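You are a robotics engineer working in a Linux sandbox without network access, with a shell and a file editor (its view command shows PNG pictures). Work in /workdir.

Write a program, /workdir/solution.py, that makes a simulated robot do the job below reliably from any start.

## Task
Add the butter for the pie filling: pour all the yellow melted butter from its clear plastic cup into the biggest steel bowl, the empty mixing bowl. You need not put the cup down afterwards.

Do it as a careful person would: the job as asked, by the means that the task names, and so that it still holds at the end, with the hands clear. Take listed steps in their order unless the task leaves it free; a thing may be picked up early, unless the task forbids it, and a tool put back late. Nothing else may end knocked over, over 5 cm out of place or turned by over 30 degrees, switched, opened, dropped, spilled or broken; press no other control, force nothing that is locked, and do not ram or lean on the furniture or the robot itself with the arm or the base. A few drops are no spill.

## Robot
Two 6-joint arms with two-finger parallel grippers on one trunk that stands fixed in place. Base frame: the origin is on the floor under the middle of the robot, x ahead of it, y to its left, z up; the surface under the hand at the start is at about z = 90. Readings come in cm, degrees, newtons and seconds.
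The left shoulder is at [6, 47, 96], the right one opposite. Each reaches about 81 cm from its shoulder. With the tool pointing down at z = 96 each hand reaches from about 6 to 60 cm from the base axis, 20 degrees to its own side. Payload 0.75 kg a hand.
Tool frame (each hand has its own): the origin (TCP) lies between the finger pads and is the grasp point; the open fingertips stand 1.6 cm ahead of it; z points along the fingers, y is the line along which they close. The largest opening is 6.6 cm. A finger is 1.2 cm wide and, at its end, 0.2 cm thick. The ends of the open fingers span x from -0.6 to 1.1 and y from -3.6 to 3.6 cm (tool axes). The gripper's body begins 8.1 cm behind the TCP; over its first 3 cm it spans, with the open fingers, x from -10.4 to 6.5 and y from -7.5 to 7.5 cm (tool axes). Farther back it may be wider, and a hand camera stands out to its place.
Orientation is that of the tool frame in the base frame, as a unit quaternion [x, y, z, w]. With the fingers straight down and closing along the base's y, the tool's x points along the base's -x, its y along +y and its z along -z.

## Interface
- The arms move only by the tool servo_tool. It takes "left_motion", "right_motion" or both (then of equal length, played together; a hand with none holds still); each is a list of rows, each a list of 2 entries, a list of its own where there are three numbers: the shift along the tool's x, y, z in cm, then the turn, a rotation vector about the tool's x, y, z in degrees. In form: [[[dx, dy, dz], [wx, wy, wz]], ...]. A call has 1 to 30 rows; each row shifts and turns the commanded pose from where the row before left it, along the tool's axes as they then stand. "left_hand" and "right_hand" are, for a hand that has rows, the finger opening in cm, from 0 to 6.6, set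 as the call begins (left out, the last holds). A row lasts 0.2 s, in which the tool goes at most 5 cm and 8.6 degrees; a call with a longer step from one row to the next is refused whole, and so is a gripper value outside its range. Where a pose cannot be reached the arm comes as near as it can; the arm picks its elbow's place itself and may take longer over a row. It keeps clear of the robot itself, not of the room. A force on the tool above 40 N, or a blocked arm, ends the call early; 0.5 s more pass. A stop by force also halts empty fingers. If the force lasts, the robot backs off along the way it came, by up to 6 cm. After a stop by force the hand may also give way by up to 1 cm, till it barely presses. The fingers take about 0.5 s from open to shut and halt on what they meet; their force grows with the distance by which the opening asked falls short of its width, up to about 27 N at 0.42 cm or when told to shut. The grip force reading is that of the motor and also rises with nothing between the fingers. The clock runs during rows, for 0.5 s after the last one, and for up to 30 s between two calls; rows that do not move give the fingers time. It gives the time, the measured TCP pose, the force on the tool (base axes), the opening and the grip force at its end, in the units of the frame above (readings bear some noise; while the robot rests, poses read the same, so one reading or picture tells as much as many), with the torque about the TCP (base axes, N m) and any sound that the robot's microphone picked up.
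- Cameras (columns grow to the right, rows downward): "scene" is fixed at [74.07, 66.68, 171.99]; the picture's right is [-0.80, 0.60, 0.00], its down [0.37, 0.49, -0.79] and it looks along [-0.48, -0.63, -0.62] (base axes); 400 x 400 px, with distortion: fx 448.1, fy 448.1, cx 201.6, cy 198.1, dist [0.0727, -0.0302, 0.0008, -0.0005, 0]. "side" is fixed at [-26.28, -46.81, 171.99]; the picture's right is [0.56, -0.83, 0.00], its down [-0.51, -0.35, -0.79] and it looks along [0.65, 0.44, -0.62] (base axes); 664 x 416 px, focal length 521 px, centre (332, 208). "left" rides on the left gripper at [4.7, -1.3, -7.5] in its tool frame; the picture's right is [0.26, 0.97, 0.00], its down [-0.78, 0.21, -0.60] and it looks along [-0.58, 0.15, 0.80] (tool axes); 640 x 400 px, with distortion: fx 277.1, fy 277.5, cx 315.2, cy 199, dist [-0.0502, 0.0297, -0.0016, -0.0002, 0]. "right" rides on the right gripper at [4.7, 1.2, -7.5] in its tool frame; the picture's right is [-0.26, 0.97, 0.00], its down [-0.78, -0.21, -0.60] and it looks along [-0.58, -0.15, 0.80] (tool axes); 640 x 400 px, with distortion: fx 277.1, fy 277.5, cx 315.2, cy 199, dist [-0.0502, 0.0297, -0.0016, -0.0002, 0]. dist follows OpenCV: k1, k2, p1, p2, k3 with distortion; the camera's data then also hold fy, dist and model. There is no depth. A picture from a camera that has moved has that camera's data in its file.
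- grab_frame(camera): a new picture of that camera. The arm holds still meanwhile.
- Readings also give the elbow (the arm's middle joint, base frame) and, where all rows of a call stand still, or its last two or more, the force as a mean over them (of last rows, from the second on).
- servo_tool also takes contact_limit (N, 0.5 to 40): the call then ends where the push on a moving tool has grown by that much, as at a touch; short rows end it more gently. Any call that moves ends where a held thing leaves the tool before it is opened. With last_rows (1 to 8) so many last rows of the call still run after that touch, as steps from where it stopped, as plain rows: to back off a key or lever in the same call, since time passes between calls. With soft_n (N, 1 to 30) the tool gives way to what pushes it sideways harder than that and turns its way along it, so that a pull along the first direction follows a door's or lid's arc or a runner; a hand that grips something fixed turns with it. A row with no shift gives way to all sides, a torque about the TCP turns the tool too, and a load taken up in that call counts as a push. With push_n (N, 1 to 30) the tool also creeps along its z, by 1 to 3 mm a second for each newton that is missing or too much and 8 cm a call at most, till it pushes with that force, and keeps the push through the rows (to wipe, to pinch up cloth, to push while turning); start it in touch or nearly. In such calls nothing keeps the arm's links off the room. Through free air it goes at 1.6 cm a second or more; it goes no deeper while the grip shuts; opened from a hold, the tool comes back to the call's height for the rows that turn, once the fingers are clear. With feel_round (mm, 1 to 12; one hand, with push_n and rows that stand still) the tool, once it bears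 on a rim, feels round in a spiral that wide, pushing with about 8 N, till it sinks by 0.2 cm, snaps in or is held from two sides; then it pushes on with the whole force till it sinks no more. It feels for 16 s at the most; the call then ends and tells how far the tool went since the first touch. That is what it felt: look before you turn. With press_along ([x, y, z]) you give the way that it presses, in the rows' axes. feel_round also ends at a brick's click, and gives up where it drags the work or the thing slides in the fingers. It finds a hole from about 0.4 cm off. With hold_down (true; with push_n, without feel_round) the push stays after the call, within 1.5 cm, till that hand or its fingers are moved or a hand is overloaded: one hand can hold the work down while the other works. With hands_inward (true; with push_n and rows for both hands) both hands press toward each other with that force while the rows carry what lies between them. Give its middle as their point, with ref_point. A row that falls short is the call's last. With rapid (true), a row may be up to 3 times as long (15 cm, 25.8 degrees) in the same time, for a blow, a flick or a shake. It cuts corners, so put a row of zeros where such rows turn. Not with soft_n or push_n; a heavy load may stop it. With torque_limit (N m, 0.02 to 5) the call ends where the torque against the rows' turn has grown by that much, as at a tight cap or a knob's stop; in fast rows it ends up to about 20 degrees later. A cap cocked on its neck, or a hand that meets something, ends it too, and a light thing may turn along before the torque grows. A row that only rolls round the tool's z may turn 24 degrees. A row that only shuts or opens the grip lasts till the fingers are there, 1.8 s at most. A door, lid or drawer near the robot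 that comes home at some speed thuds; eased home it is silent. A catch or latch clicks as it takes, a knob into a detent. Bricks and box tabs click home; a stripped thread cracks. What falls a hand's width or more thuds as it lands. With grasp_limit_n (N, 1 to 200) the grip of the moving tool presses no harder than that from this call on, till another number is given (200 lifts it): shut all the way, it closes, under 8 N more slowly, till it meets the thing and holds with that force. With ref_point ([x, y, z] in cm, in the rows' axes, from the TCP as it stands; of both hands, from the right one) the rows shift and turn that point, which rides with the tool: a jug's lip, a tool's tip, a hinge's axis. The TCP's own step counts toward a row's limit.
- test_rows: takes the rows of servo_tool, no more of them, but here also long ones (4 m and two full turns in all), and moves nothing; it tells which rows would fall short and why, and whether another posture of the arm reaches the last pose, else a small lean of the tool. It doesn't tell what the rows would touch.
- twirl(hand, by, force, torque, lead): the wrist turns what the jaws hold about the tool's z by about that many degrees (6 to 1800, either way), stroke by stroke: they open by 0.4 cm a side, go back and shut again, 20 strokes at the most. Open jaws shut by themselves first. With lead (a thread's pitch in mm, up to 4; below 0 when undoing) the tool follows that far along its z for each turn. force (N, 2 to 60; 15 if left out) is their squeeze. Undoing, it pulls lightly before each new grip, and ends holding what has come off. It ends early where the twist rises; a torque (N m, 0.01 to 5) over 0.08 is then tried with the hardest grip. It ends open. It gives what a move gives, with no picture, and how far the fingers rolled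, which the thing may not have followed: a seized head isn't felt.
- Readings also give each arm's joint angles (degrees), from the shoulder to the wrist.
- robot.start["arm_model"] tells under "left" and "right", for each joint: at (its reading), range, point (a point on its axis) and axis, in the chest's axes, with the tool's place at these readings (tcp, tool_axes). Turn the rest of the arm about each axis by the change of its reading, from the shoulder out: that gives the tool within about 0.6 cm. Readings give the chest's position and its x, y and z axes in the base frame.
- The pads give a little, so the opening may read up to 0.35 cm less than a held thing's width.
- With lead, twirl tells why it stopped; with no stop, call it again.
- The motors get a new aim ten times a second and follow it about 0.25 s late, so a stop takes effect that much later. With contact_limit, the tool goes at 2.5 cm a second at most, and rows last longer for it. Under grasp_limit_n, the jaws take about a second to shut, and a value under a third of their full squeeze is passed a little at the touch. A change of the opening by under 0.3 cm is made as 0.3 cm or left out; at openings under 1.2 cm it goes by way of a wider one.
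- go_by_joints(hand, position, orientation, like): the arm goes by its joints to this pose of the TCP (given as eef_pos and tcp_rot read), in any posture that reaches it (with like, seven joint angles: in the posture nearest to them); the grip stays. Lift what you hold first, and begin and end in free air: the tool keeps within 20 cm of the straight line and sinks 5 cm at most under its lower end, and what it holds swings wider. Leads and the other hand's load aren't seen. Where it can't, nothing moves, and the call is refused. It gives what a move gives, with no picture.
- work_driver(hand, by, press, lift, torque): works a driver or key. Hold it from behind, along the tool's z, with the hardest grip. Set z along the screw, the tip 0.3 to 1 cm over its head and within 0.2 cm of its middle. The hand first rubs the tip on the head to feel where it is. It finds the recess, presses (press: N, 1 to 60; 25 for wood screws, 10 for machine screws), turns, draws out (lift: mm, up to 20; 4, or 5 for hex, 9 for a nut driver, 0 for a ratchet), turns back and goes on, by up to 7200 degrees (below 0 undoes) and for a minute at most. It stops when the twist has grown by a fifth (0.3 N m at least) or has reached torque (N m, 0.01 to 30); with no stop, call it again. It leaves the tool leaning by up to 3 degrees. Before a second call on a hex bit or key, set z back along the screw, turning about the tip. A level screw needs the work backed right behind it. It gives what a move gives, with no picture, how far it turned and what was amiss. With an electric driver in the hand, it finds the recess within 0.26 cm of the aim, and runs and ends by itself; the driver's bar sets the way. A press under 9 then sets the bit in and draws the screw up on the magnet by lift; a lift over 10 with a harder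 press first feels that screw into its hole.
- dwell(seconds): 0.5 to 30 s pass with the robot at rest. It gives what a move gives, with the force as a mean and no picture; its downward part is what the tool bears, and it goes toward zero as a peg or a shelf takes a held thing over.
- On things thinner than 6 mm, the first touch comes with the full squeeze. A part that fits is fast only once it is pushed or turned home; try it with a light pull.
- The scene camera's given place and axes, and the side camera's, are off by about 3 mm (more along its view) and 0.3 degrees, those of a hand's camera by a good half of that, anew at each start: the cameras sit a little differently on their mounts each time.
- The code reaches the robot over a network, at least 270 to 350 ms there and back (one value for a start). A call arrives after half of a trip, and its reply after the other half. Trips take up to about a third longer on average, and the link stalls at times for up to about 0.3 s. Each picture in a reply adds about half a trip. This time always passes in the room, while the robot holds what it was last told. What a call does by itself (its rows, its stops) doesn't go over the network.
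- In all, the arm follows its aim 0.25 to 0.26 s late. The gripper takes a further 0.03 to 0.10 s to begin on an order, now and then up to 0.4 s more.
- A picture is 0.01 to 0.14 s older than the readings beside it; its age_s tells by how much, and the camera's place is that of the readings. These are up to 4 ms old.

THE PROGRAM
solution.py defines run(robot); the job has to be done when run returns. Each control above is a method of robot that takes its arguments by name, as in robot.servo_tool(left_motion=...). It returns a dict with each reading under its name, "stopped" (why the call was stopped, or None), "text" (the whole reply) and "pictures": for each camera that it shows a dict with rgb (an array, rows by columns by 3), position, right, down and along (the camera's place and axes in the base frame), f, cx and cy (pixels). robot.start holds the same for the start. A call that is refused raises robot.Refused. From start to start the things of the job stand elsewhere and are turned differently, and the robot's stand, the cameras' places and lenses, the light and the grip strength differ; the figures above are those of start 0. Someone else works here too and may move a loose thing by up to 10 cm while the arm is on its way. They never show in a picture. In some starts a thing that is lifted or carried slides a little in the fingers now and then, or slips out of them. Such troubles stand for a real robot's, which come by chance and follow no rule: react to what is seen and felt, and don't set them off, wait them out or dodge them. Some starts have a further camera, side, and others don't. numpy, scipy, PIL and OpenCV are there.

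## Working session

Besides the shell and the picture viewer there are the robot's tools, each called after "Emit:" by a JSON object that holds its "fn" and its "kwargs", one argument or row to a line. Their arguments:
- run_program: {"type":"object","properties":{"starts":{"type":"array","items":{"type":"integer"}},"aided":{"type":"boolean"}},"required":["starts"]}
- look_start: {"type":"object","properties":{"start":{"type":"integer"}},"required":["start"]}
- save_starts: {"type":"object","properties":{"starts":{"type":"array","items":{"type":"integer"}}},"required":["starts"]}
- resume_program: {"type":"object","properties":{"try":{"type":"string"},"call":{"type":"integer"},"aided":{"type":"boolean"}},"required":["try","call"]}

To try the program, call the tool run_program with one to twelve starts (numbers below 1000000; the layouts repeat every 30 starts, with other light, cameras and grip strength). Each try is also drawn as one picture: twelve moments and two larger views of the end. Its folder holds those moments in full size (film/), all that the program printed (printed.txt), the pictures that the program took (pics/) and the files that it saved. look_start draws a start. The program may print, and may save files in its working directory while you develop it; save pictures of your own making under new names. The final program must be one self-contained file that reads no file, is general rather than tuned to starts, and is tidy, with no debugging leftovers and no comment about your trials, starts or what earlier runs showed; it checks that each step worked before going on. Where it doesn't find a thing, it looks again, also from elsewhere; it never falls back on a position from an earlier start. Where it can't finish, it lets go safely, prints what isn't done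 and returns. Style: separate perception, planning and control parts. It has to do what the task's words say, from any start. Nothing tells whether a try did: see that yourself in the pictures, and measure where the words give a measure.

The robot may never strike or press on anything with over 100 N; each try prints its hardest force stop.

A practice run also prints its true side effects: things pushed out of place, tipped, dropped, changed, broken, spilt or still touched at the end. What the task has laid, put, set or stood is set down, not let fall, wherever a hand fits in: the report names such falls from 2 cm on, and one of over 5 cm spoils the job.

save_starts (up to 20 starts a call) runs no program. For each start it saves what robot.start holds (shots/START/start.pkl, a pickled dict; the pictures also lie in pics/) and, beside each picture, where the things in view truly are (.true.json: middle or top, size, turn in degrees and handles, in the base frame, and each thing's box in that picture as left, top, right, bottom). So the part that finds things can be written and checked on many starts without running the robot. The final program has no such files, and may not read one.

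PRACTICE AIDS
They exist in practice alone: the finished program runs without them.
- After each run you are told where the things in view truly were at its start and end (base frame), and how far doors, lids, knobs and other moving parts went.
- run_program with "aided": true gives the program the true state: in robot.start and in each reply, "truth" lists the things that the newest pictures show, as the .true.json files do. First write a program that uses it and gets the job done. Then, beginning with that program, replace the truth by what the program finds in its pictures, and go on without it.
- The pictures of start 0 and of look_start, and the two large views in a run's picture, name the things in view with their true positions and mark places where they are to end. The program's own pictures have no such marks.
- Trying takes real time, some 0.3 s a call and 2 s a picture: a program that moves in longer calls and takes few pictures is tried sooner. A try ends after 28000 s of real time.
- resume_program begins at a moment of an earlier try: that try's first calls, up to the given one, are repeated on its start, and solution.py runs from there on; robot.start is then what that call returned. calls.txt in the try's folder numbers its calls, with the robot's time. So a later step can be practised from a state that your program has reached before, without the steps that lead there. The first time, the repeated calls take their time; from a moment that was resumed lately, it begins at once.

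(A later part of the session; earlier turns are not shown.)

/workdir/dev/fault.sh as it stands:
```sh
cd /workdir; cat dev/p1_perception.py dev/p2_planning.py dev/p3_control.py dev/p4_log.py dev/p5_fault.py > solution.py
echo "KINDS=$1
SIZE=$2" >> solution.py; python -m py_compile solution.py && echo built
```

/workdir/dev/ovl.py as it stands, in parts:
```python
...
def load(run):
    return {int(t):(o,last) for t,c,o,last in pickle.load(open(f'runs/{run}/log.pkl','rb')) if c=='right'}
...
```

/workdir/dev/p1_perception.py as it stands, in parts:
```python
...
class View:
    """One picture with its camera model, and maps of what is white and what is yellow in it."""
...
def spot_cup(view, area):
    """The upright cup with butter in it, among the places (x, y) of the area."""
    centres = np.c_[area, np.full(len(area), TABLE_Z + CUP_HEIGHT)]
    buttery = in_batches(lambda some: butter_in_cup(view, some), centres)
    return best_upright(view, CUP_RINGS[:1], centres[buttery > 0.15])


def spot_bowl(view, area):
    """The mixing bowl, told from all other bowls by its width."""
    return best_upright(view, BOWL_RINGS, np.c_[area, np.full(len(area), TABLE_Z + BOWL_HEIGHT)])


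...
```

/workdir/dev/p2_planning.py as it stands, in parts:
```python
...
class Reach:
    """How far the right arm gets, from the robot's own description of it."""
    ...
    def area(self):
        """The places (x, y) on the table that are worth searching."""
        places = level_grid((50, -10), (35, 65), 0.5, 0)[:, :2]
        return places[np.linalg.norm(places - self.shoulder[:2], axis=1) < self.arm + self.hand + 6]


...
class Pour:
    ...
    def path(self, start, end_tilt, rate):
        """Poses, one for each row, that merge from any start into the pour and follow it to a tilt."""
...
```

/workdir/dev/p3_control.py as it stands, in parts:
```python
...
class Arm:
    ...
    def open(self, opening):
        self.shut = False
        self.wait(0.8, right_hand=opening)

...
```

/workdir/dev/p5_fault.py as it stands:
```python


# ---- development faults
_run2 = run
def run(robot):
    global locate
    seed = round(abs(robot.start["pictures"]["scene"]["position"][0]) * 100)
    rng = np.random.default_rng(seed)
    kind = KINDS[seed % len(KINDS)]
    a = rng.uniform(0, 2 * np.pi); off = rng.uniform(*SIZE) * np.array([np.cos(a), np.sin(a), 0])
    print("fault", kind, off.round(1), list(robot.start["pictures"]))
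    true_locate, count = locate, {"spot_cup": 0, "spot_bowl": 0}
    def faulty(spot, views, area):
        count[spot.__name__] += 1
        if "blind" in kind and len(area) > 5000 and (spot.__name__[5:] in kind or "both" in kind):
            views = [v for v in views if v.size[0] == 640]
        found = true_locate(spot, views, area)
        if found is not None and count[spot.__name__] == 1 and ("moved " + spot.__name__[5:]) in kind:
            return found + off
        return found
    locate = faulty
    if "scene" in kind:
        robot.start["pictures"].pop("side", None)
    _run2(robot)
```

Emit:
{"fn": "run_program", "kwargs": {
  "starts": [102,103,104,105,106,107,108,109,120,121,122,124],
  "aided": true
}}

```text
start 102: the program ran to its end; ended at 80 s after 37 calls; force stops 0; side effects: none; picture: runs/014_start102/film.png
truly, at the start (base frame, cm): butter cup middle [44.0, -27.3, 93.8], turned 31.0 degrees; mixing bowl middle [44.0, 0.5, 95.5], turned 174.0 degrees
truly, at the end (base frame, cm): butter cup middle [45.3, -27.2, 93.8], turned 14.0 degrees; mixing bowl middle [44.0, 0.5, 95.5], turned 174.0 degrees
fault moved bowl scene [-7.4  0.9  0. ] ['scene', 'right', 'left', 'side']
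Done: the butter is in the mixing bowl, and the empty cup is back on the table.

start 103: the program ran to its end; ended at 78 s after 37 calls; force stops 0; side effects: none; picture: runs/014_start103/film.png
truly, at the start (base frame, cm): butter cup middle [45.2, -22.1, 93.8], turned 111.0 degrees; mixing bowl middle [38.8, 4.4, 95.5], turned -163.0 degrees
truly, at the end (base frame, cm): butter cup middle [45.9, -21.8, 93.8], turned 105.0 degrees; mixing bowl middle [38.8, 4.4, 95.5], turned -163.0 degrees; non-slip mat middle [78.6, -21.5, 90.1], turned -89.0 degrees
fault moved bowl scene [5.4 6.7 0. ] ['scene', 'right', 'left', 'side']
Done: the butter is in the mixing bowl, and the empty cup is back on the table.

start 104: the program ran to its end; ended at 86 s after 42 calls; force stops 0; side effects: none; picture: runs/014_start104/film.png
truly, at the start (base frame, cm): butter cup middle [34.9, -37.2, 93.8], turned 46.0 degrees; mixing bowl middle [38.9, 6.2, 95.5], turned -112.0 degrees
truly, at the end (base frame, cm): butter cup middle [35.8, -36.7, 93.8], turned 37.0 degrees; mixing bowl middle [38.9, 6.2, 95.5], turned -112.0 degrees
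fault moved cup moved bowl scene [ 8.9 -1.   0. ] ['scene', 'right', 'left', 'side']
Beginning again: the cup is no longer where it was seen.
Done: the butter is in the mixing bowl, and the empty cup is back on the table.

start 105: the program ran to its end; ended at 80 s after 37 calls; force stops 0; side effects: none; picture: runs/014_start105/film.png
truly, at the start (base frame, cm): butter cup middle [51.1, -24.2, 93.8], turned -163.0 degrees; mixing bowl middle [48.0, 0.0, 95.5], turned -90.0 degrees
truly, at the end (base frame, cm): butter cup middle [51.8, -24.5, 93.8], turned -169.0 degrees; mixing bowl middle [48.0, 0.0, 95.5], turned -90.0 degrees; non-slip mat middle [83.6, -26.5, 90.1], turned -89.0 degrees
fault moved bowl scene [1.5 7.9 0. ] ['scene', 'right', 'left', 'side']
Done: the butter is in the mixing bowl, and the empty cup is back on the table.

start 106: the program ran to its end; ended at 81 s after 37 calls; force stops 0; side effects: none; picture: runs/014_start106/film.png
truly, at the start (base frame, cm): butter cup middle [45.6, -31.8, 93.8], turned -170.0 degrees; mixing bowl middle [38.8, -1.1, 95.5], turned -6.0 degrees
truly, at the end (base frame, cm): butter cup middle [45.6, -31.3, 93.8], turned -168.0 degrees; mixing bowl middle [38.8, -1.1, 95.5], turned -6.0 degrees
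fault moved bowl scene [-0.9 -7.9  0. ] ['scene', 'right', 'left', 'side']
Done: the butter is in the mixing bowl, and the empty cup is back on the table.

start 107: the program ran to its end; ended at 84 s after 42 calls; force stops 0; side effects: none; picture: runs/014_start107/film.png
truly, at the start (base frame, cm): butter cup middle [38.8, -30.8, 93.8], turned -109.0 degrees; mixing bowl middle [40.4, -0.6, 95.5], turned -94.0 degrees
truly, at the end (base frame, cm): butter cup middle [39.2, -30.7, 93.8], turned -110.0 degrees; mixing bowl middle [40.4, -0.6, 95.5], turned -94.0 degrees
fault moved cup scene [ 4.5 -4.6  0. ] ['scene', 'right', 'left', 'side']
Beginning again: the cup is no longer where it was seen.
Done: the butter is in the mixing bowl, and the empty cup is back on the table.

start 108: the program ran to its end; ended at 77 s after 37 calls; force stops 0; side effects: none; picture: runs/014_start108/film.png
truly, at the start (base frame, cm): butter cup middle [46.9, -27.6, 93.8], turned 161.0 degrees; mixing bowl middle [41.4, 4.7, 95.5], turned 87.0 degrees
truly, at the end (base frame, cm): butter cup middle [47.6, -27.1, 93.8], turned 152.0 degrees; mixing bowl middle [41.4, 4.7, 95.5], turned 87.0 degrees; non-slip mat middle [78.6, -21.5, 90.1], turned -89.0 degrees
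fault moved cup scene [-2.8  7.2  0. ] ['scene', 'right', 'left', 'side']
Done: the butter is in the mixing bowl, and the empty cup is back on the table.

start 109: the program ran to its end; ended at 79 s after 37 calls; force stops 0; side effects: none; picture: runs/014_start109/film.png
truly, at the start (base frame, cm): butter cup middle [45.1, -29.1, 93.8], turned 98.0 degrees; mixing bowl middle [40.8, 11.2, 95.5], turned 80.0 degrees
truly, at the end (base frame, cm): butter cup middle [46.0, -28.9, 93.8], turned 88.0 degrees; mixing bowl middle [40.8, 11.2, 95.5], turned 80.0 degrees; sugar cup middle [74.0, -55.2, 93.8], turned -90.0 degrees
fault moved bowl scene [-5.2  3.4  0. ] ['scene', 'right', 'left', 'side']
Done: the butter is in the mixing bowl, and the empty cup is back on the table.

start 120: the program ran to its end; ended at 80 s after 37 calls; force stops 0; side effects: none; picture: runs/014_start120/film.png
truly, at the start (base frame, cm): butter cup middle [38.8, -38.5, 93.8], turned -102.0 degrees; mixing bowl middle [40.8, 8.9, 95.5], turned 179.0 degrees
truly, at the end (base frame, cm): butter cup middle [38.9, -38.1, 93.8], turned -103.0 degrees; mixing bowl middle [40.8, 8.9, 95.5], turned 179.0 degrees
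fault moved bowl scene [-0.9  6.5  0. ] ['scene', 'right', 'left', 'side']
Done: the butter is in the mixing bowl, and the empty cup is back on the table.

start 121: the program ran to its end; ended at 88 s after 42 calls; force stops 0; side effects: none; picture: runs/014_start121/film.png
truly, at the start (base frame, cm): butter cup middle [39.9, -29.6, 93.8], turned 175.0 degrees; mixing bowl middle [38.1, 4.9, 95.5], turned 76.0 degrees
truly, at the end (base frame, cm): butter cup middle [40.0, -29.5, 93.8], turned 177.0 degrees; mixing bowl middle [38.1, 4.9, 95.5], turned 77.0 degrees
fault moved cup scene [ 6.9 -4.4  0. ] ['scene', 'right', 'left', 'side']
Beginning again: the cup is no longer where it was seen.
Done: the butter is in the mixing bowl, and the empty cup is back on the table.

start 122: the program ran to its end; ended at 85 s after 42 calls; force stops 0; side effects: none; picture: runs/014_start122/film.png
truly, at the start (base frame, cm): butter cup middle [40.6, -17.0, 93.8], turned 65.0 degrees; mixing bowl middle [38.0, 8.8, 95.5], turned 4.0 degrees
truly, at the end (base frame, cm): butter cup middle [41.0, -16.7, 93.8], turned 60.0 degrees; mixing bowl middle [38.0, 8.8, 95.5], turned 4.0 degrees
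fault moved cup scene [-8.3  0.4  0. ] ['scene', 'right', 'left', 'side']
Beginning again: the cup is no longer where it was seen.
Done: the butter is in the mixing bowl, and the empty cup is back on the table.

start 124: the program ran to its end; ended at 76 s after 37 calls; force stops 0; side effects: none; picture: runs/014_start124/film.png
truly, at the start (base frame, cm): butter cup middle [33.1, -18.4, 93.8], turned 162.0 degrees; mixing bowl middle [38.9, 6.6, 95.5], turned 100.0 degrees
truly, at the end (base frame, cm): butter cup middle [33.4, -18.4, 93.8], turned 161.0 degrees; mixing bowl middle [38.9, 6.6, 95.5], turned 100.0 degrees
fault moved bowl scene [ 2.8 -5.9  0. ] ['scene', 'right', 'left', 'side']
Done: the butter is in the mixing bowl, and the empty cup is back on the table.
```

```bash
cd /workdir && for r in $(ls runs | grep ^014); do echo -n "$r "; grep -E " spot " runs/$r/trace.txt | sed -E 's/^ +spot spot_//; s/[][()]//g; s/ +/ /g; s/, (100\.7|97\.4) ?,/ s/g' | tr '\n' '|'; echo; done; sh dev/fault.sh '["blind both","blind cup","blind bowl"]' '(6,10)'
```

```text
014_start102 cup 44.8, -28.4 s 0.88|bowl 44.9, -0.  s 0.78|bowl 44.9, -0.  s 0.79|bowl 44.9, -0.  s 0.79|bowl 45. , -0.1 s 0.75|bowl 45. , -0.1 s 0.74|bowl 45. , 0.1 s 0.76|bowl 44.9, -0.  s 0.78|
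014_start103 cup 45.2, -21.7 s 0.87|bowl 39. , 4.9 s 0.8|bowl 39. , 4.9 s 0.81|bowl 39. , 4.9 s 0.8|bowl 39. , 4.9 s 0.79|bowl 38.9, 4.9 s 0.81|bowl 39.1, 4.9 s 0.84|bowl 39. , 4.9 s 0.84|
014_start104 cup 34.7, -37.4 s 0.84|bowl 38.9, 6.2 s 0.99|cup 34.7, -37.4 s 0.82|bowl 38.9, 6.2 s 0.99|bowl 38.9, 6.2 s 0.98|bowl 38.9, 6.2 s 0.98|bowl 39. , 6.2 s 0.89|bowl 39. , 6.2 s 0.84|bowl 38.9, 6.2 s 0.97|bowl 38.9, 6.2 s 0.98|
014_start105 cup 50.2, -24.4 s 0.89|bowl 47.1, -0.  s 0.97|bowl 47.1, -0.  s 0.97|bowl 47.1, -0.  s 0.97|bowl 47.1, -0.  s 0.92|bowl 47.1, -0.  s 0.82|bowl 47.1, -0.  s 0.94|bowl 47.1, -0.  s 0.96|
014_start106 cup 46.6, -31.6 s 0.93|bowl 40.2, -0.8 s 0.68|bowl 40.2, -0.9 s 0.68|bowl 40.2, -0.9 s 0.68|bowl 40.1, -1.1 s 0.7|bowl 40.1, -0.8 s 0.71|bowl 40.1, -0.8 s 0.71|bowl 40.1, -1.  s 0.74|
014_start107 cup 39.5, -30.7 s 0.92|bowl 41.3, -0.4 s 0.95|cup 39.5, -30.7 s 0.91|bowl 41.3, -0.4 s 0.95|bowl 41.3, -0.4 s 0.95|bowl 41.3, -0.4 s 0.95|bowl 41.2, -0.4 s 0.87|bowl 41.1, -0.6 s 0.82|bowl 41.3, -0.5 s 0.86|bowl 41.3, -0.4 s 0.95|
014_start108 cup 46.4, -27.5 s 0.93|bowl 41. , 5.  s 0.62|bowl 41. , 5.  s 0.61|bowl 41. , 5.  s 0.61|bowl 41. , 5.  s 0.46|bowl 41.1, 4.9 s 0.51|bowl 41. , 5.  s 0.47|bowl 40.9, 5.1 s 0.62|
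014_start109 cup 44.7, -28.9 s 0.88|bowl 40.6, 11.4 s 1.0|bowl 40.6, 11.4 s 1.0|bowl 40.6, 11.4 s 1.0|bowl 40.6, 11.4 s 0.99|bowl 40.7, 11.4 s 0.91|bowl 40.6, 11.4 s 1.0|bowl 40.7, 11.4 s 1.0|
014_start120 cup 39.1, -39.2 s 1.0|bowl 41. , 8.  s 0.87|bowl 41. , 8.  s 0.87|bowl 41. , 8.  s 0.87|bowl 41. , 8.  s 0.69|bowl 41. , 8.  s 0.63|bowl 41. , 8.  s 0.68|bowl 41. , 8.  s 0.87|
014_start121 cup 39.8, -29.2 s 0.87|bowl 38.3, 5.4 s 0.81|cup 39.8, -29.2 s 0.85|bowl 38.3, 5.4 s 0.8|bowl 38.3, 5.4 s 0.8|bowl 38.3, 5.5 s 0.81|bowl 38.3, 5.5 s 0.74|bowl 38.3, 5.4 s 0.69|bowl 38.3, 5.4 s 0.78|bowl 38.3, 5.4 s 0.77|
014_start122 cup 40.4, -16.6 s 0.94|bowl 37.9, 9.3 s 0.88|cup 40.3, -16.7 s 0.9|bowl 37.9, 9.3 s 0.87|bowl 37.9, 9.3 s 0.88|bowl 37.9, 9.3 s 0.88|bowl 37.9, 9.3 s 0.85|bowl 37.9, 9.3 s 0.84|bowl 37.9, 9.4 s 0.87|bowl 37.9, 9.4 s 0.89|
014_start124 cup 33.1, -18.4 s 0.89|bowl 39.1, 6.9 s 0.89|bowl 39.1, 6.9 s 0.9|bowl 39.1, 6.9 s 0.89|bowl 39.1, 6.9 s 0.81|bowl 39.1, 6.9 s 0.75|bowl 39. , 6.8 s 0.87|bowl 39. , 6.9 s 0.93|
built
```

Emit:
{"fn": "run_program", "kwargs": {
  "starts": [125,126,127,128,129,130,131,132,133,134,135,139],
  "aided": true
}}

```text
start 125: the program ran to its end; ended at 96 s after 57 calls; force stops 0; side effects: none; picture: runs/015_start125/film.png
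truly, at the start (base frame, cm): butter cup middle [48.6, -38.6, 93.8], turned -86.0 degrees; mixing bowl middle [40.4, 5.3, 95.5], turned 174.0 degrees
truly, at the end (base frame, cm): butter cup middle [49.9, -38.8, 93.8], turned -94.0 degrees; mixing bowl middle [40.4, 5.3, 95.5], turned 174.0 degrees; sugar cup middle [74.0, -60.2, 93.8], turned -90.0 degrees; non-slip mat middle [78.6, -21.5, 90.1], turned -89.0 degrees
fault blind bowl [-0.1 -6.6  0. ] ['scene', 'right', 'left', 'side']
Done: the butter is in the mixing bowl, and the empty cup is back on the table.

start 126: the program ran to its end; ended at 94 s after 57 calls; force stops 0; side effects: none; picture: runs/015_start126/film.png
truly, at the start (base frame, cm): butter cup middle [39.0, -34.2, 93.8], turned 121.0 degrees; mixing bowl middle [39.9, 8.3, 95.5], turned 177.0 degrees
truly, at the end (base frame, cm): butter cup middle [39.2, -34.0, 93.8], turned 113.0 degrees; mixing bowl middle [39.9, 8.3, 95.5], turned 177.0 degrees
fault blind bowl [ 5.4 -7.2  0. ] ['scene', 'right', 'left', 'side']
Done: the butter is in the mixing bowl, and the empty cup is back on the table.

start 127: the program ran to its end; ended at 99 s after 57 calls; force stops 0; side effects: none; picture: runs/015_start127/film.png
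truly, at the start (base frame, cm): butter cup middle [36.6, -25.6, 93.8], turned 32.0 degrees; mixing bowl middle [43.1, 6.5, 95.5], turned 101.0 degrees
truly, at the end (base frame, cm): butter cup middle [37.2, -25.7, 93.8], turned 26.0 degrees; mixing bowl middle [43.1, 6.5, 95.5], turned 101.0 degrees
fault blind bowl [-0.8 -8.4  0. ] ['scene', 'right', 'left', 'side']
Done: the butter is in the mixing bowl, and the empty cup is back on the table.

start 128: the program ran to its end; ended at 88 s after 49 calls; force stops 0; side effects: none; picture: runs/015_start128/film.png
truly, at the start (base frame, cm): butter cup middle [48.4, -37.5, 93.8], turned 43.0 degrees; mixing bowl middle [41.8, 8.8, 95.5], turned -97.0 degrees
truly, at the end (base frame, cm): butter cup middle [49.3, -37.5, 93.8], turned 30.0 degrees; mixing bowl middle [41.8, 8.8, 95.5], turned -97.0 degrees; sugar cup middle [74.0, -60.2, 93.8], turned -90.0 degrees; non-slip mat middle [78.6, -21.5, 90.1], turned -89.0 degrees
fault blind cup [-4.3 -6.6  0. ] ['scene', 'right', 'left', 'side']
Done: the butter is in the mixing bowl, and the empty cup is back on the table.

start 129: the program ran to its end; ended at 101 s after 57 calls; force stops 0; side effects: none; picture: runs/015_start129/film.png
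truly, at the start (base frame, cm): butter cup middle [37.6, -31.9, 93.8], turned -106.0 degrees; mixing bowl middle [40.2, 7.0, 95.5], turned 95.0 degrees
truly, at the end (base frame, cm): butter cup middle [37.9, -31.5, 93.8], turned -111.0 degrees; mixing bowl middle [40.2, 7.0, 95.5], turned 95.0 degrees
fault blind both [6.3 3.4 0. ] ['scene', 'right', 'left', 'side']
Done: the butter is in the mixing bowl, and the empty cup is back on the table.

start 130: the program ran to its end; ended at 89 s after 53 calls; force stops 0; side effects: none; picture: runs/015_start130/film.png
truly, at the start (base frame, cm): butter cup middle [50.1, -26.9, 93.8], turned 134.0 degrees; mixing bowl middle [43.1, 8.2, 95.5], turned -12.0 degrees
truly, at the end (base frame, cm): butter cup middle [51.9, -26.4, 93.8], turned 114.0 degrees; mixing bowl middle [43.1, 8.2, 95.5], turned -12.0 degrees; non-slip mat middle [83.6, -21.5, 90.1], turned -89.0 degrees
fault blind cup [-3.3  8.   0. ] ['scene', 'right', 'left', 'side']
Done: the butter is in the mixing bowl, and the empty cup is back on the table.

start 131: the program ran to its end; ended at 29 s after 24 calls; force stops 0; side effects: none; picture: runs/015_start131/film.png
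truly, at the start (base frame, cm): butter cup middle [46.5, -31.6, 93.8], turned 47.0 degrees; mixing bowl middle [47.3, 2.6, 95.5], turned 87.0 degrees
truly, at the end (base frame, cm): butter cup middle [46.5, -31.6, 93.8], turned 47.0 degrees; mixing bowl middle [47.3, 2.6, 95.5], turned 87.0 degrees
fault blind bowl [-0.8 -8.4  0. ] ['scene', 'right', 'left', 'side']
Not done: the mixing bowl was not found.

start 132: the program ran to its end; ended at 93 s after 57 calls; force stops 0; side effects: none; picture: runs/015_start132/film.png
truly, at the start (base frame, cm): butter cup middle [44.0, -27.3, 93.8], turned 31.0 degrees; mixing bowl middle [44.0, 0.5, 95.5], turned 174.0 degrees
truly, at the end (base frame, cm): butter cup middle [45.6, -26.9, 93.8], turned 11.0 degrees; mixing bowl middle [44.0, 0.5, 95.5], turned 174.0 degrees
fault blind both [7.8 0.6 0. ] ['scene', 'right', 'left', 'side']
Done: the butter is in the mixing bowl, and the empty cup is back on the table.

start 133: the program ran to its end; ended at 95 s after 57 calls; force stops 0; side effects: none; picture: runs/015_start133/film.png
truly, at the start (base frame, cm): butter cup middle [45.2, -22.1, 93.8], turned 111.0 degrees; mixing bowl middle [38.8, 4.4, 95.5], turned -163.0 degrees
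truly, at the end (base frame, cm): butter cup middle [45.6, -21.9, 93.8], turned 105.0 degrees; mixing bowl middle [38.8, 4.4, 95.5], turned -163.0 degrees; non-slip mat middle [78.6, -21.5, 90.1], turned -89.0 degrees
fault blind bowl [7.3 3.4 0. ] ['scene', 'right', 'left', 'side']
Done: the butter is in the mixing bowl, and the empty cup is back on the table.

start 134: the program ran to its end; ended at 99 s after 57 calls; force stops 0; side effects: none; picture: runs/015_start134/film.png
truly, at the start (base frame, cm): butter cup middle [34.9, -37.2, 93.8], turned 46.0 degrees; mixing bowl middle [38.9, 6.2, 95.5], turned -112.0 degrees
truly, at the end (base frame, cm): butter cup middle [35.4, -37.0, 93.8], turned 37.0 degrees; mixing bowl middle [38.9, 6.2, 95.5], turned -112.0 degrees
fault blind both [6.4 0.2 0. ] ['scene', 'right', 'left', 'side']
Done: the butter is in the mixing bowl, and the empty cup is back on the table.

start 135: the program ran to its end; ended at 95 s after 57 calls; force stops 0; side effects: none; picture: runs/015_start135/film.png
truly, at the start (base frame, cm): butter cup middle [51.1, -24.2, 93.8], turned -163.0 degrees; mixing bowl middle [48.0, 0.0, 95.5], turned -90.0 degrees
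truly, at the end (base frame, cm): butter cup middle [51.5, -23.8, 93.8], turned -169.0 degrees; mixing bowl middle [48.0, 0.0, 95.5], turned -90.0 degrees; non-slip mat middle [83.6, -26.5, 90.1], turned -89.0 degrees
fault blind both [6.7 5.5 0. ] ['scene', 'right', 'left', 'side']
Done: the butter is in the mixing bowl, and the empty cup is back on the table.

start 139: the program ran to its end; ended at 98 s after 57 calls; force stops 0; side effects: none; picture: runs/015_start139/film.png
truly, at the start (base frame, cm): butter cup middle [45.1, -29.1, 93.8], turned 98.0 degrees; mixing bowl middle [40.8, 11.2, 95.5], turned 80.0 degrees
truly, at the end (base frame, cm): butter cup middle [45.7, -29.0, 93.8], turned 87.0 degrees; mixing bowl middle [40.8, 11.2, 95.5], turned 80.0 degrees; sugar cup middle [74.0, -55.2, 93.8], turned -90.0 degrees
fault blind bowl [ 4.9 -8.5  0. ] ['scene', 'right', 'left', 'side']
Done: the butter is in the mixing bowl, and the empty cup is back on the table.
```

```bash
cd /workdir && cat > dev/test_scores.py <<'EOF'
import sys,pickle,glob,os
exec(open('dev/p1_perception.py').read()+open('dev/p2_planning.py').read())
note=lambda *a:None
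st=pickle.load(open('shots/0/start.pkl','rb')); reach=Reach(st); area=reach.area()
from multiprocessing import Pool
def f(run):
    L=pickle.load(open(run+'/log.pkl','rb')); out={}
    for cam in ('scene','side'):
        x=[x for x in L if x[1]==cam]
        if not x: continue
        v=View(x[0][2]['pictures'][cam]); b=spot_bowl(v,area); c=spot_cup(v,area)
        far=area[np.linalg.norm(area-b.centre[:2],axis=1)>6]; fb=spot_bowl(v,far)
        out[cam]=(round(b.score,2),round(fb.score,2),round(c.score,2),int(v.white.mean()))
    return run,out
runs=[r for r in sorted(glob.glob('runs/0*')) if os.path.exists(r+'/log.pkl') and r[5:8]>='007' and r[5:8]!='008']
with Pool(os.cpu_count()) as p: res=p.map(f,runs)
pickle.dump(res,open('dev/scores.pkl','wb'))
for cam in ('scene','side'):
    a=[(o[cam],r) for r,o in res if cam in o]
    print(cam,len(a)); print(' low bowl',sorted(a)[:8]); print(' high false',sorted(a,key=lambda x:-x[0][1])[:3]); print(' low cup',sorted(a,key=lambda x:x[0][2])[:6])
EOF
nproc; time python dev/test_scores.py; grep spot runs/015_start131/trace.txt | cut -c1-120
```

```text
2
scene 96
 low bowl [((0.53, 0.23, 0.82, 117), 'runs/012_start3015'), ((0.56, 0.16, 0.85, 96), 'runs/012_start3011'), ((0.62, 0.15, 0.93, 111), 'runs/014_start108'), ((0.62, 0.25, 0.66, 126), 'runs/007_start33'), ((0.64, 0.2, 0.89, 107), 'runs/013_start90'), ((0.64, 0.29, 0.93, 127), 'runs/009_start4'), ((0.68, 0.14, 0.85, 124), 'runs/010_start45'), ((0.68, 0.19, 0.93, 127), 'runs/014_start106')]
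 high false [((0.64, 0.29, 0.93, 127), 'runs/009_start4'), ((0.78, 0.27, 0.97, 113), 'runs/007_start17'), ((0.78, 0.27, 0.97, 113), 'runs/009_start17')]
 low cup [((0.88, 0.17, 0.58, 145), 'runs/011_start67'), ((0.78, 0.19, 0.65, 154), 'runs/013_start98'), ((0.77, 0.17, 0.65, 129), 'runs/015_start131'), ((0.62, 0.25, 0.66, 126), 'runs/007_start33'), ((0.85, 0.17, 0.66, 129), 'runs/010_start36'), ((0.71, 0.14, 0.69, 110), 'runs/007_start31')]
side 84
 low bowl [((0.55, 0.23, 1.0, 132), 'runs/012_start3011'), ((0.56, 0.25, 0.5, 99), 'runs/007_start33'), ((0.59, 0.22, 0.93, 100), 'runs/010_start40'), ((0.63, 0.18, 0.99, 114), 'runs/011_start61'), ((0.64, 0.19, 0.88, 108), 'runs/015_start129'), ((0.64, 0.19, 1.0, 118), 'runs/013_start100'), ((0.66, 0.22, 0.98, 103), 'runs/007_start16'), ((0.66, 0.22, 0.98, 103), 'runs/009_start16')]
 high false [((0.77, 0.29, 0.98, 105), 'runs/012_start3013'), ((0.83, 0.28, 0.86, 109), 'runs/010_start41'), ((0.86, 0.28, 0.96, 129), 'runs/012_start3018')]
 low cup [((0.98, 0.17, 0.44, 127), 'runs/012_start3010'), ((0.56, 0.25, 0.5, 99), 'runs/007_start33'), ((0.98, 0.18, 0.53, 132), 'runs/015_start132'), ((0.87, 0.21, 0.79, 137), 'runs/013_start95'), ((0.79, 0.2, 0.82, 158), 'runs/013_start98'), ((0.78, 0.21, 0.83, 118), 'runs/009_start0')]
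      spot spot_cup [(([ 45.9, -31.6,  97.4]), 1.0), (([ 46.9, -31.7,  97.4]), 0.65)]
      spot spot_bowl []
      spot spot_bowl [(([ 66.8, -54.2, 100.7]), 0.2)]
      spot spot_bowl [(([ 49.5,   4.3, 100.7]), 0.24)]
      spot spot_bowl [(([ 48.2,   4.3, 100.7]), 0.34)]
      spot spot_bowl [(([ 49.2,   5.1, 100.7]), 0.21)]
      spot spot_bowl [(([ 68.9, -75.4, 100.7]), 0.18)]
real	0m45.332s
user	1m12.556s
sys	0m9.443s
```

```bash
cd /workdir && python - <<'EOF'
s=open('dev/p5_fault.py').read()
s=s.replace("    _run2(robot)\n",'''    global is_firm
    firm, calls = is_firm, [0]
    def shaky(hold):
        calls[0] += 1
        return firm(hold) and f"regrasp{calls[0]}" not in kind
    is_firm = shaky
    class Odd:
        start, Refused, since, done = robot.start, robot.Refused, None, False
        def grab_frame(s, **kw): return robot.grab_frame(**kw)
        def servo_tool(s, **kw):
            if s.since is not None: s.since += 1
            if "grasp_limit_n" in kw and s.since is None:
                s.since = 0
                if "miss" in kind:
                    robot.servo_tool(right_motion=[[[0, 0, -1.5], [0, 0, 0]]] * 5)
                    o = robot.servo_tool(**kw)
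                    robot.servo_tool(right_motion=[[[0, 0, 1.5], [0, 0, 0]]] * 5, right_hand=4.0)
                    return o
            if f"drop{s.since}_" in kind:
                robot.servo_tool(right_hand=1.2, **kw)
                return robot.servo_tool(right_motion=[[[0, 0, 0], [0, 0, 0]]] * 4, right_hand=0.0)
            if f"halt{s.since}_" in kind:
                return robot.servo_tool(contact_limit=1.0, **kw)
            return robot.servo_tool(**kw)
    _run2(Odd())
''')
open('dev/p5_fault.py','w').write(s)
EOF
sh dev/fault.sh '["regrasp1","regrasp2","regrasp3","miss","drop2_","halt3_","halt4_","halt6_","halt9_"]' '(6,10)'
python - <<'EOF'
import glob,json
K=["regrasp1","regrasp2","regrasp3","miss","drop2_","halt3_","halt4_","halt6_","halt9_"]
d={}
for f in sorted(glob.glob('/workdir/runs/0*/pics/000_scene.json')):
    j=json.load(open(f)); p=j.get('position') or j.get('pos')
    d.setdefault(K[round(abs(p[0])*100)%len(K)],set()).add(int(f.split('/')[3].split('start')[1]))
print(d)
EOF
```

```text
built
{'regrasp1': {0, 3009, 2, 300000, 132, 5, 134, 135, 3018, 121, 90}, 'miss': {1, 35, 68, 3013, 101, 41, 3017, 12, 108, 14, 122, 61, 94, 95}, 'drop2_': {128, 34, 3, 4, 66, 6, 39, 3016, 103, 105, 43, 19, 120, 92, 63}, 'regrasp3': {96, 97, 98, 36, 133, 7, 10, 42, 13}, 'regrasp2': {32, 33, 3010, 130, 100, 37, 8, 106, 11, 109, 47}, 'halt6_': {67, 38, 3015, 102, 9, 46, 124}, 'halt3_': {131, 3012, 139, 15, 17, 60, 125, 126, 127}, 'halt4_': {64, 129, 3014, 40, 107, 45, 16, 18, 62, 93, 30, 31}, 'halt9_': {65, 3011, 99, 104, 3019, 44, 48, 49, 91}}
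```

Emit:
{"fn": "run_program", "kwargs": {
  "starts": [2,47,36,42,41,34,19,17,18,38,46,49],
  "aided": true
}}

```text
start 2: the program ran to its end; ended at 113 s after 67 calls; force stops 0; side effects: none; picture: runs/016_start2/film.png
truly, at the start (base frame, cm): butter cup middle [40.6, -17.0, 93.8], turned 65.0 degrees; mixing bowl middle [38.0, 8.8, 95.5], turned 4.0 degrees
truly, at the end (base frame, cm): butter cup middle [39.6, -16.2, 93.8], turned 61.0 degrees; mixing bowl middle [38.0, 8.8, 95.5], turned 4.0 degrees
fault regrasp1 [-7.9  2.1  0. ] ['scene', 'right', 'left', 'side']
Beginning again: the cup has slid in the fingers.
Done: the butter is in the mixing bowl, and the empty cup is back on the table.

start 47: the program ran to its end; ended at 128 s after 73 calls; force stops 0; side effects: none; picture: runs/016_start47/film.png
truly, at the start (base frame, cm): butter cup middle [38.8, -30.8, 93.8], turned -109.0 degrees; mixing bowl middle [40.4, -0.6, 95.5], turned -94.0 degrees
truly, at the end (base frame, cm): butter cup middle [39.5, -30.5, 93.8], turned -113.0 degrees; mixing bowl middle [40.4, -0.6, 95.5], turned -94.0 degrees
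fault regrasp2 [0.7 7.1 0. ] ['scene', 'right', 'left', 'side']
Beginning again: the cup has slid in the fingers.
Done: the butter is in the mixing bowl, and the empty cup is back on the table.

start 36: the program ran to its end; ended at 136 s after 77 calls; force stops 0; side effects: none; picture: runs/016_start36/film.png
truly, at the start (base frame, cm): butter cup middle [39.0, -34.2, 93.8], turned 121.0 degrees; mixing bowl middle [39.9, 8.3, 95.5], turned 177.0 degrees
truly, at the end (base frame, cm): butter cup middle [39.7, -34.1, 93.8], turned 114.0 degrees; mixing bowl middle [39.9, 8.3, 95.5], turned 177.0 degrees
fault regrasp3 [-5.1 -5.4  0. ] ['scene', 'right', 'left', 'side']
Beginning again: the cup has slid in the fingers.
Done: the butter is in the mixing bowl, and the empty cup is back on the table.

start 42: the program ran to its end; ended at 131 s after 77 calls; force stops 0; side effects: none; picture: runs/016_start42/film.png
truly, at the start (base frame, cm): butter cup middle [44.0, -27.3, 93.8], turned 31.0 degrees; mixing bowl middle [44.0, 0.5, 95.5], turned 174.0 degrees
truly, at the end (base frame, cm): butter cup middle [45.4, -26.8, 93.8], turned 15.0 degrees; mixing bowl middle [44.0, 0.5, 95.5], turned 174.0 degrees
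fault regrasp3 [ 7.7 -0.8  0. ] ['scene', 'right', 'left', 'side']
Beginning again: the cup has slid in the fingers.
Done: the butter is in the mixing bowl, and the empty cup is back on the table.

start 41: the program ran to its end; ended at 108 s after 61 calls; force stops 0; side effects: none; picture: runs/016_start41/film.png
truly, at the start (base frame, cm): butter cup middle [46.5, -31.6, 93.8], turned 47.0 degrees; mixing bowl middle [47.3, 2.6, 95.5], turned 87.0 degrees
truly, at the end (base frame, cm): butter cup middle [47.1, -31.0, 93.8], turned 40.0 degrees; mixing bowl middle [47.3, 2.6, 95.5], turned 87.0 degrees
fault miss [ 5.2 -4.9  0. ] ['scene', 'right', 'left', 'side']
Beginning again: the fingers missed the cup's wall.
Done: the butter is in the mixing bowl, and the empty cup is back on the table.

start 34: the program ran to its end; ended at 109 s after 65 calls; force stops 0; side effects: none; picture: runs/016_start34/film.png
truly, at the start (base frame, cm): butter cup middle [33.1, -18.4, 93.8], turned 162.0 degrees; mixing bowl middle [38.9, 6.6, 95.5], turned 100.0 degrees
truly, at the end (base frame, cm): butter cup middle [33.2, -17.3, 93.8], turned 166.0 degrees; mixing bowl middle [38.9, 6.6, 95.5], turned 100.0 degrees
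fault drop2_ [3.6 6.1 0. ] ['scene', 'right', 'left', 'side']
Beginning again: the cup slipped out of the fingers.
Done: the butter is in the mixing bowl, and the empty cup is back on the table.

start 19: the program ran to its end; ended at 166 s after 93 calls; force stops 0; side effects: none; picture: runs/016_start19/film.png
truly, at the start (base frame, cm): butter cup middle [45.1, -29.1, 93.8], turned 98.0 degrees; mixing bowl middle [40.8, 11.2, 95.5], turned 80.0 degrees
truly, at the end (base frame, cm): butter cup middle [46.6, -28.4, 93.8], turned 88.0 degrees; mixing bowl middle [40.8, 11.2, 95.5], turned 80.0 degrees; sugar cup middle [74.0, -55.2, 93.8], turned -90.0 degrees
fault drop2_ [-4.6 -5.   0. ] ['scene', 'right', 'left', 'side']
Beginning again: the cup slipped out of the fingers.
Beginning again: the cup has slid in the fingers.
Done: the butter is in the mixing bowl, and the empty cup is back on the table.

start 17: the program ran to its end; ended at 86 s after 46 calls; force stops 0; side effects: none; picture: runs/016_start17/film.png
truly, at the start (base frame, cm): butter cup middle [38.8, -30.8, 93.8], turned -109.0 degrees; mixing bowl middle [40.4, -0.6, 95.5], turned -94.0 degrees
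truly, at the end (base frame, cm): butter cup middle [39.2, -30.2, 93.8], turned -109.0 degrees; mixing bowl middle [40.4, -0.6, 95.5], turned -94.0 degrees
fault halt3_ [6.  4.5 0. ] ['scene', 'right', 'left', 'side']
Done: the butter is in the mixing bowl, and the empty cup is back on the table.

start 18: the program ran to its end; ended at 84 s after 46 calls; force stops 0; side effects: none; picture: runs/016_start18/film.png
truly, at the start (base frame, cm): butter cup middle [46.9, -27.6, 93.8], turned 161.0 degrees; mixing bowl middle [41.4, 4.7, 95.5], turned 87.0 degrees
truly, at the end (base frame, cm): butter cup middle [48.3, -27.2, 93.8], turned 144.0 degrees; mixing bowl middle [41.4, 4.7, 95.5], turned 87.0 degrees; non-slip mat middle [78.6, -21.5, 90.1], turned -89.0 degrees
fault halt4_ [3.3 6.8 0. ] ['scene', 'right', 'left', 'side']
Done: the butter is in the mixing bowl, and the empty cup is back on the table.

start 38: the program ran to its end; ended at 89 s after 46 calls; force stops 0; side effects: none; picture: runs/016_start38/film.png
truly, at the start (base frame, cm): butter cup middle [48.4, -37.5, 93.8], turned 43.0 degrees; mixing bowl middle [41.8, 8.8, 95.5], turned -97.0 degrees
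truly, at the end (base frame, cm): butter cup middle [49.3, -37.5, 93.8], turned 33.0 degrees; mixing bowl middle [41.8, 8.8, 95.5], turned -97.0 degrees; sugar cup middle [74.0, -60.2, 93.8], turned -90.0 degrees; non-slip mat middle [78.6, -21.5, 90.1], turned -89.0 degrees
fault halt6_ [-9.7  1.6  0. ] ['scene', 'right', 'left', 'side']
Done: the butter is in the mixing bowl, and the empty cup is back on the table.

start 46: the program ran to its end; ended at 89 s after 46 calls; force stops 0; side effects: none; picture: runs/016_start46/film.png
truly, at the start (base frame, cm): butter cup middle [45.6, -31.8, 93.8], turned -170.0 degrees; mixing bowl middle [38.8, -1.1, 95.5], turned -6.0 degrees
truly, at the end (base frame, cm): butter cup middle [46.9, -31.5, 93.8], turned -171.0 degrees; mixing bowl middle [38.8, -1.1, 95.5], turned -6.0 degrees
fault halt6_ [ 5.2 -5.6  0. ] ['scene', 'right', 'left', 'side']
Done: the butter is in the mixing bowl, and the empty cup is back on the table.

start 49: the program ran to its end; ended at 84 s after 46 calls; force stops 0; side effects: none; picture: runs/016_start49/film.png
truly, at the start (base frame, cm): butter cup middle [45.1, -29.1, 93.8], turned 98.0 degrees; mixing bowl middle [40.8, 11.2, 95.5], turned 80.0 degrees
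truly, at the end (base frame, cm): butter cup middle [45.8, -28.5, 93.8], turned 89.0 degrees; mixing bowl middle [40.8, 11.2, 95.5], turned 80.0 degrees; sugar cup middle [74.0, -55.2, 93.8], turned -90.0 degrees
fault halt9_ [0.4 7.1 0. ] ['scene', 'right', 'left', 'side']
Done: the butter is in the mixing bowl, and the empty cup is back on the table.
```

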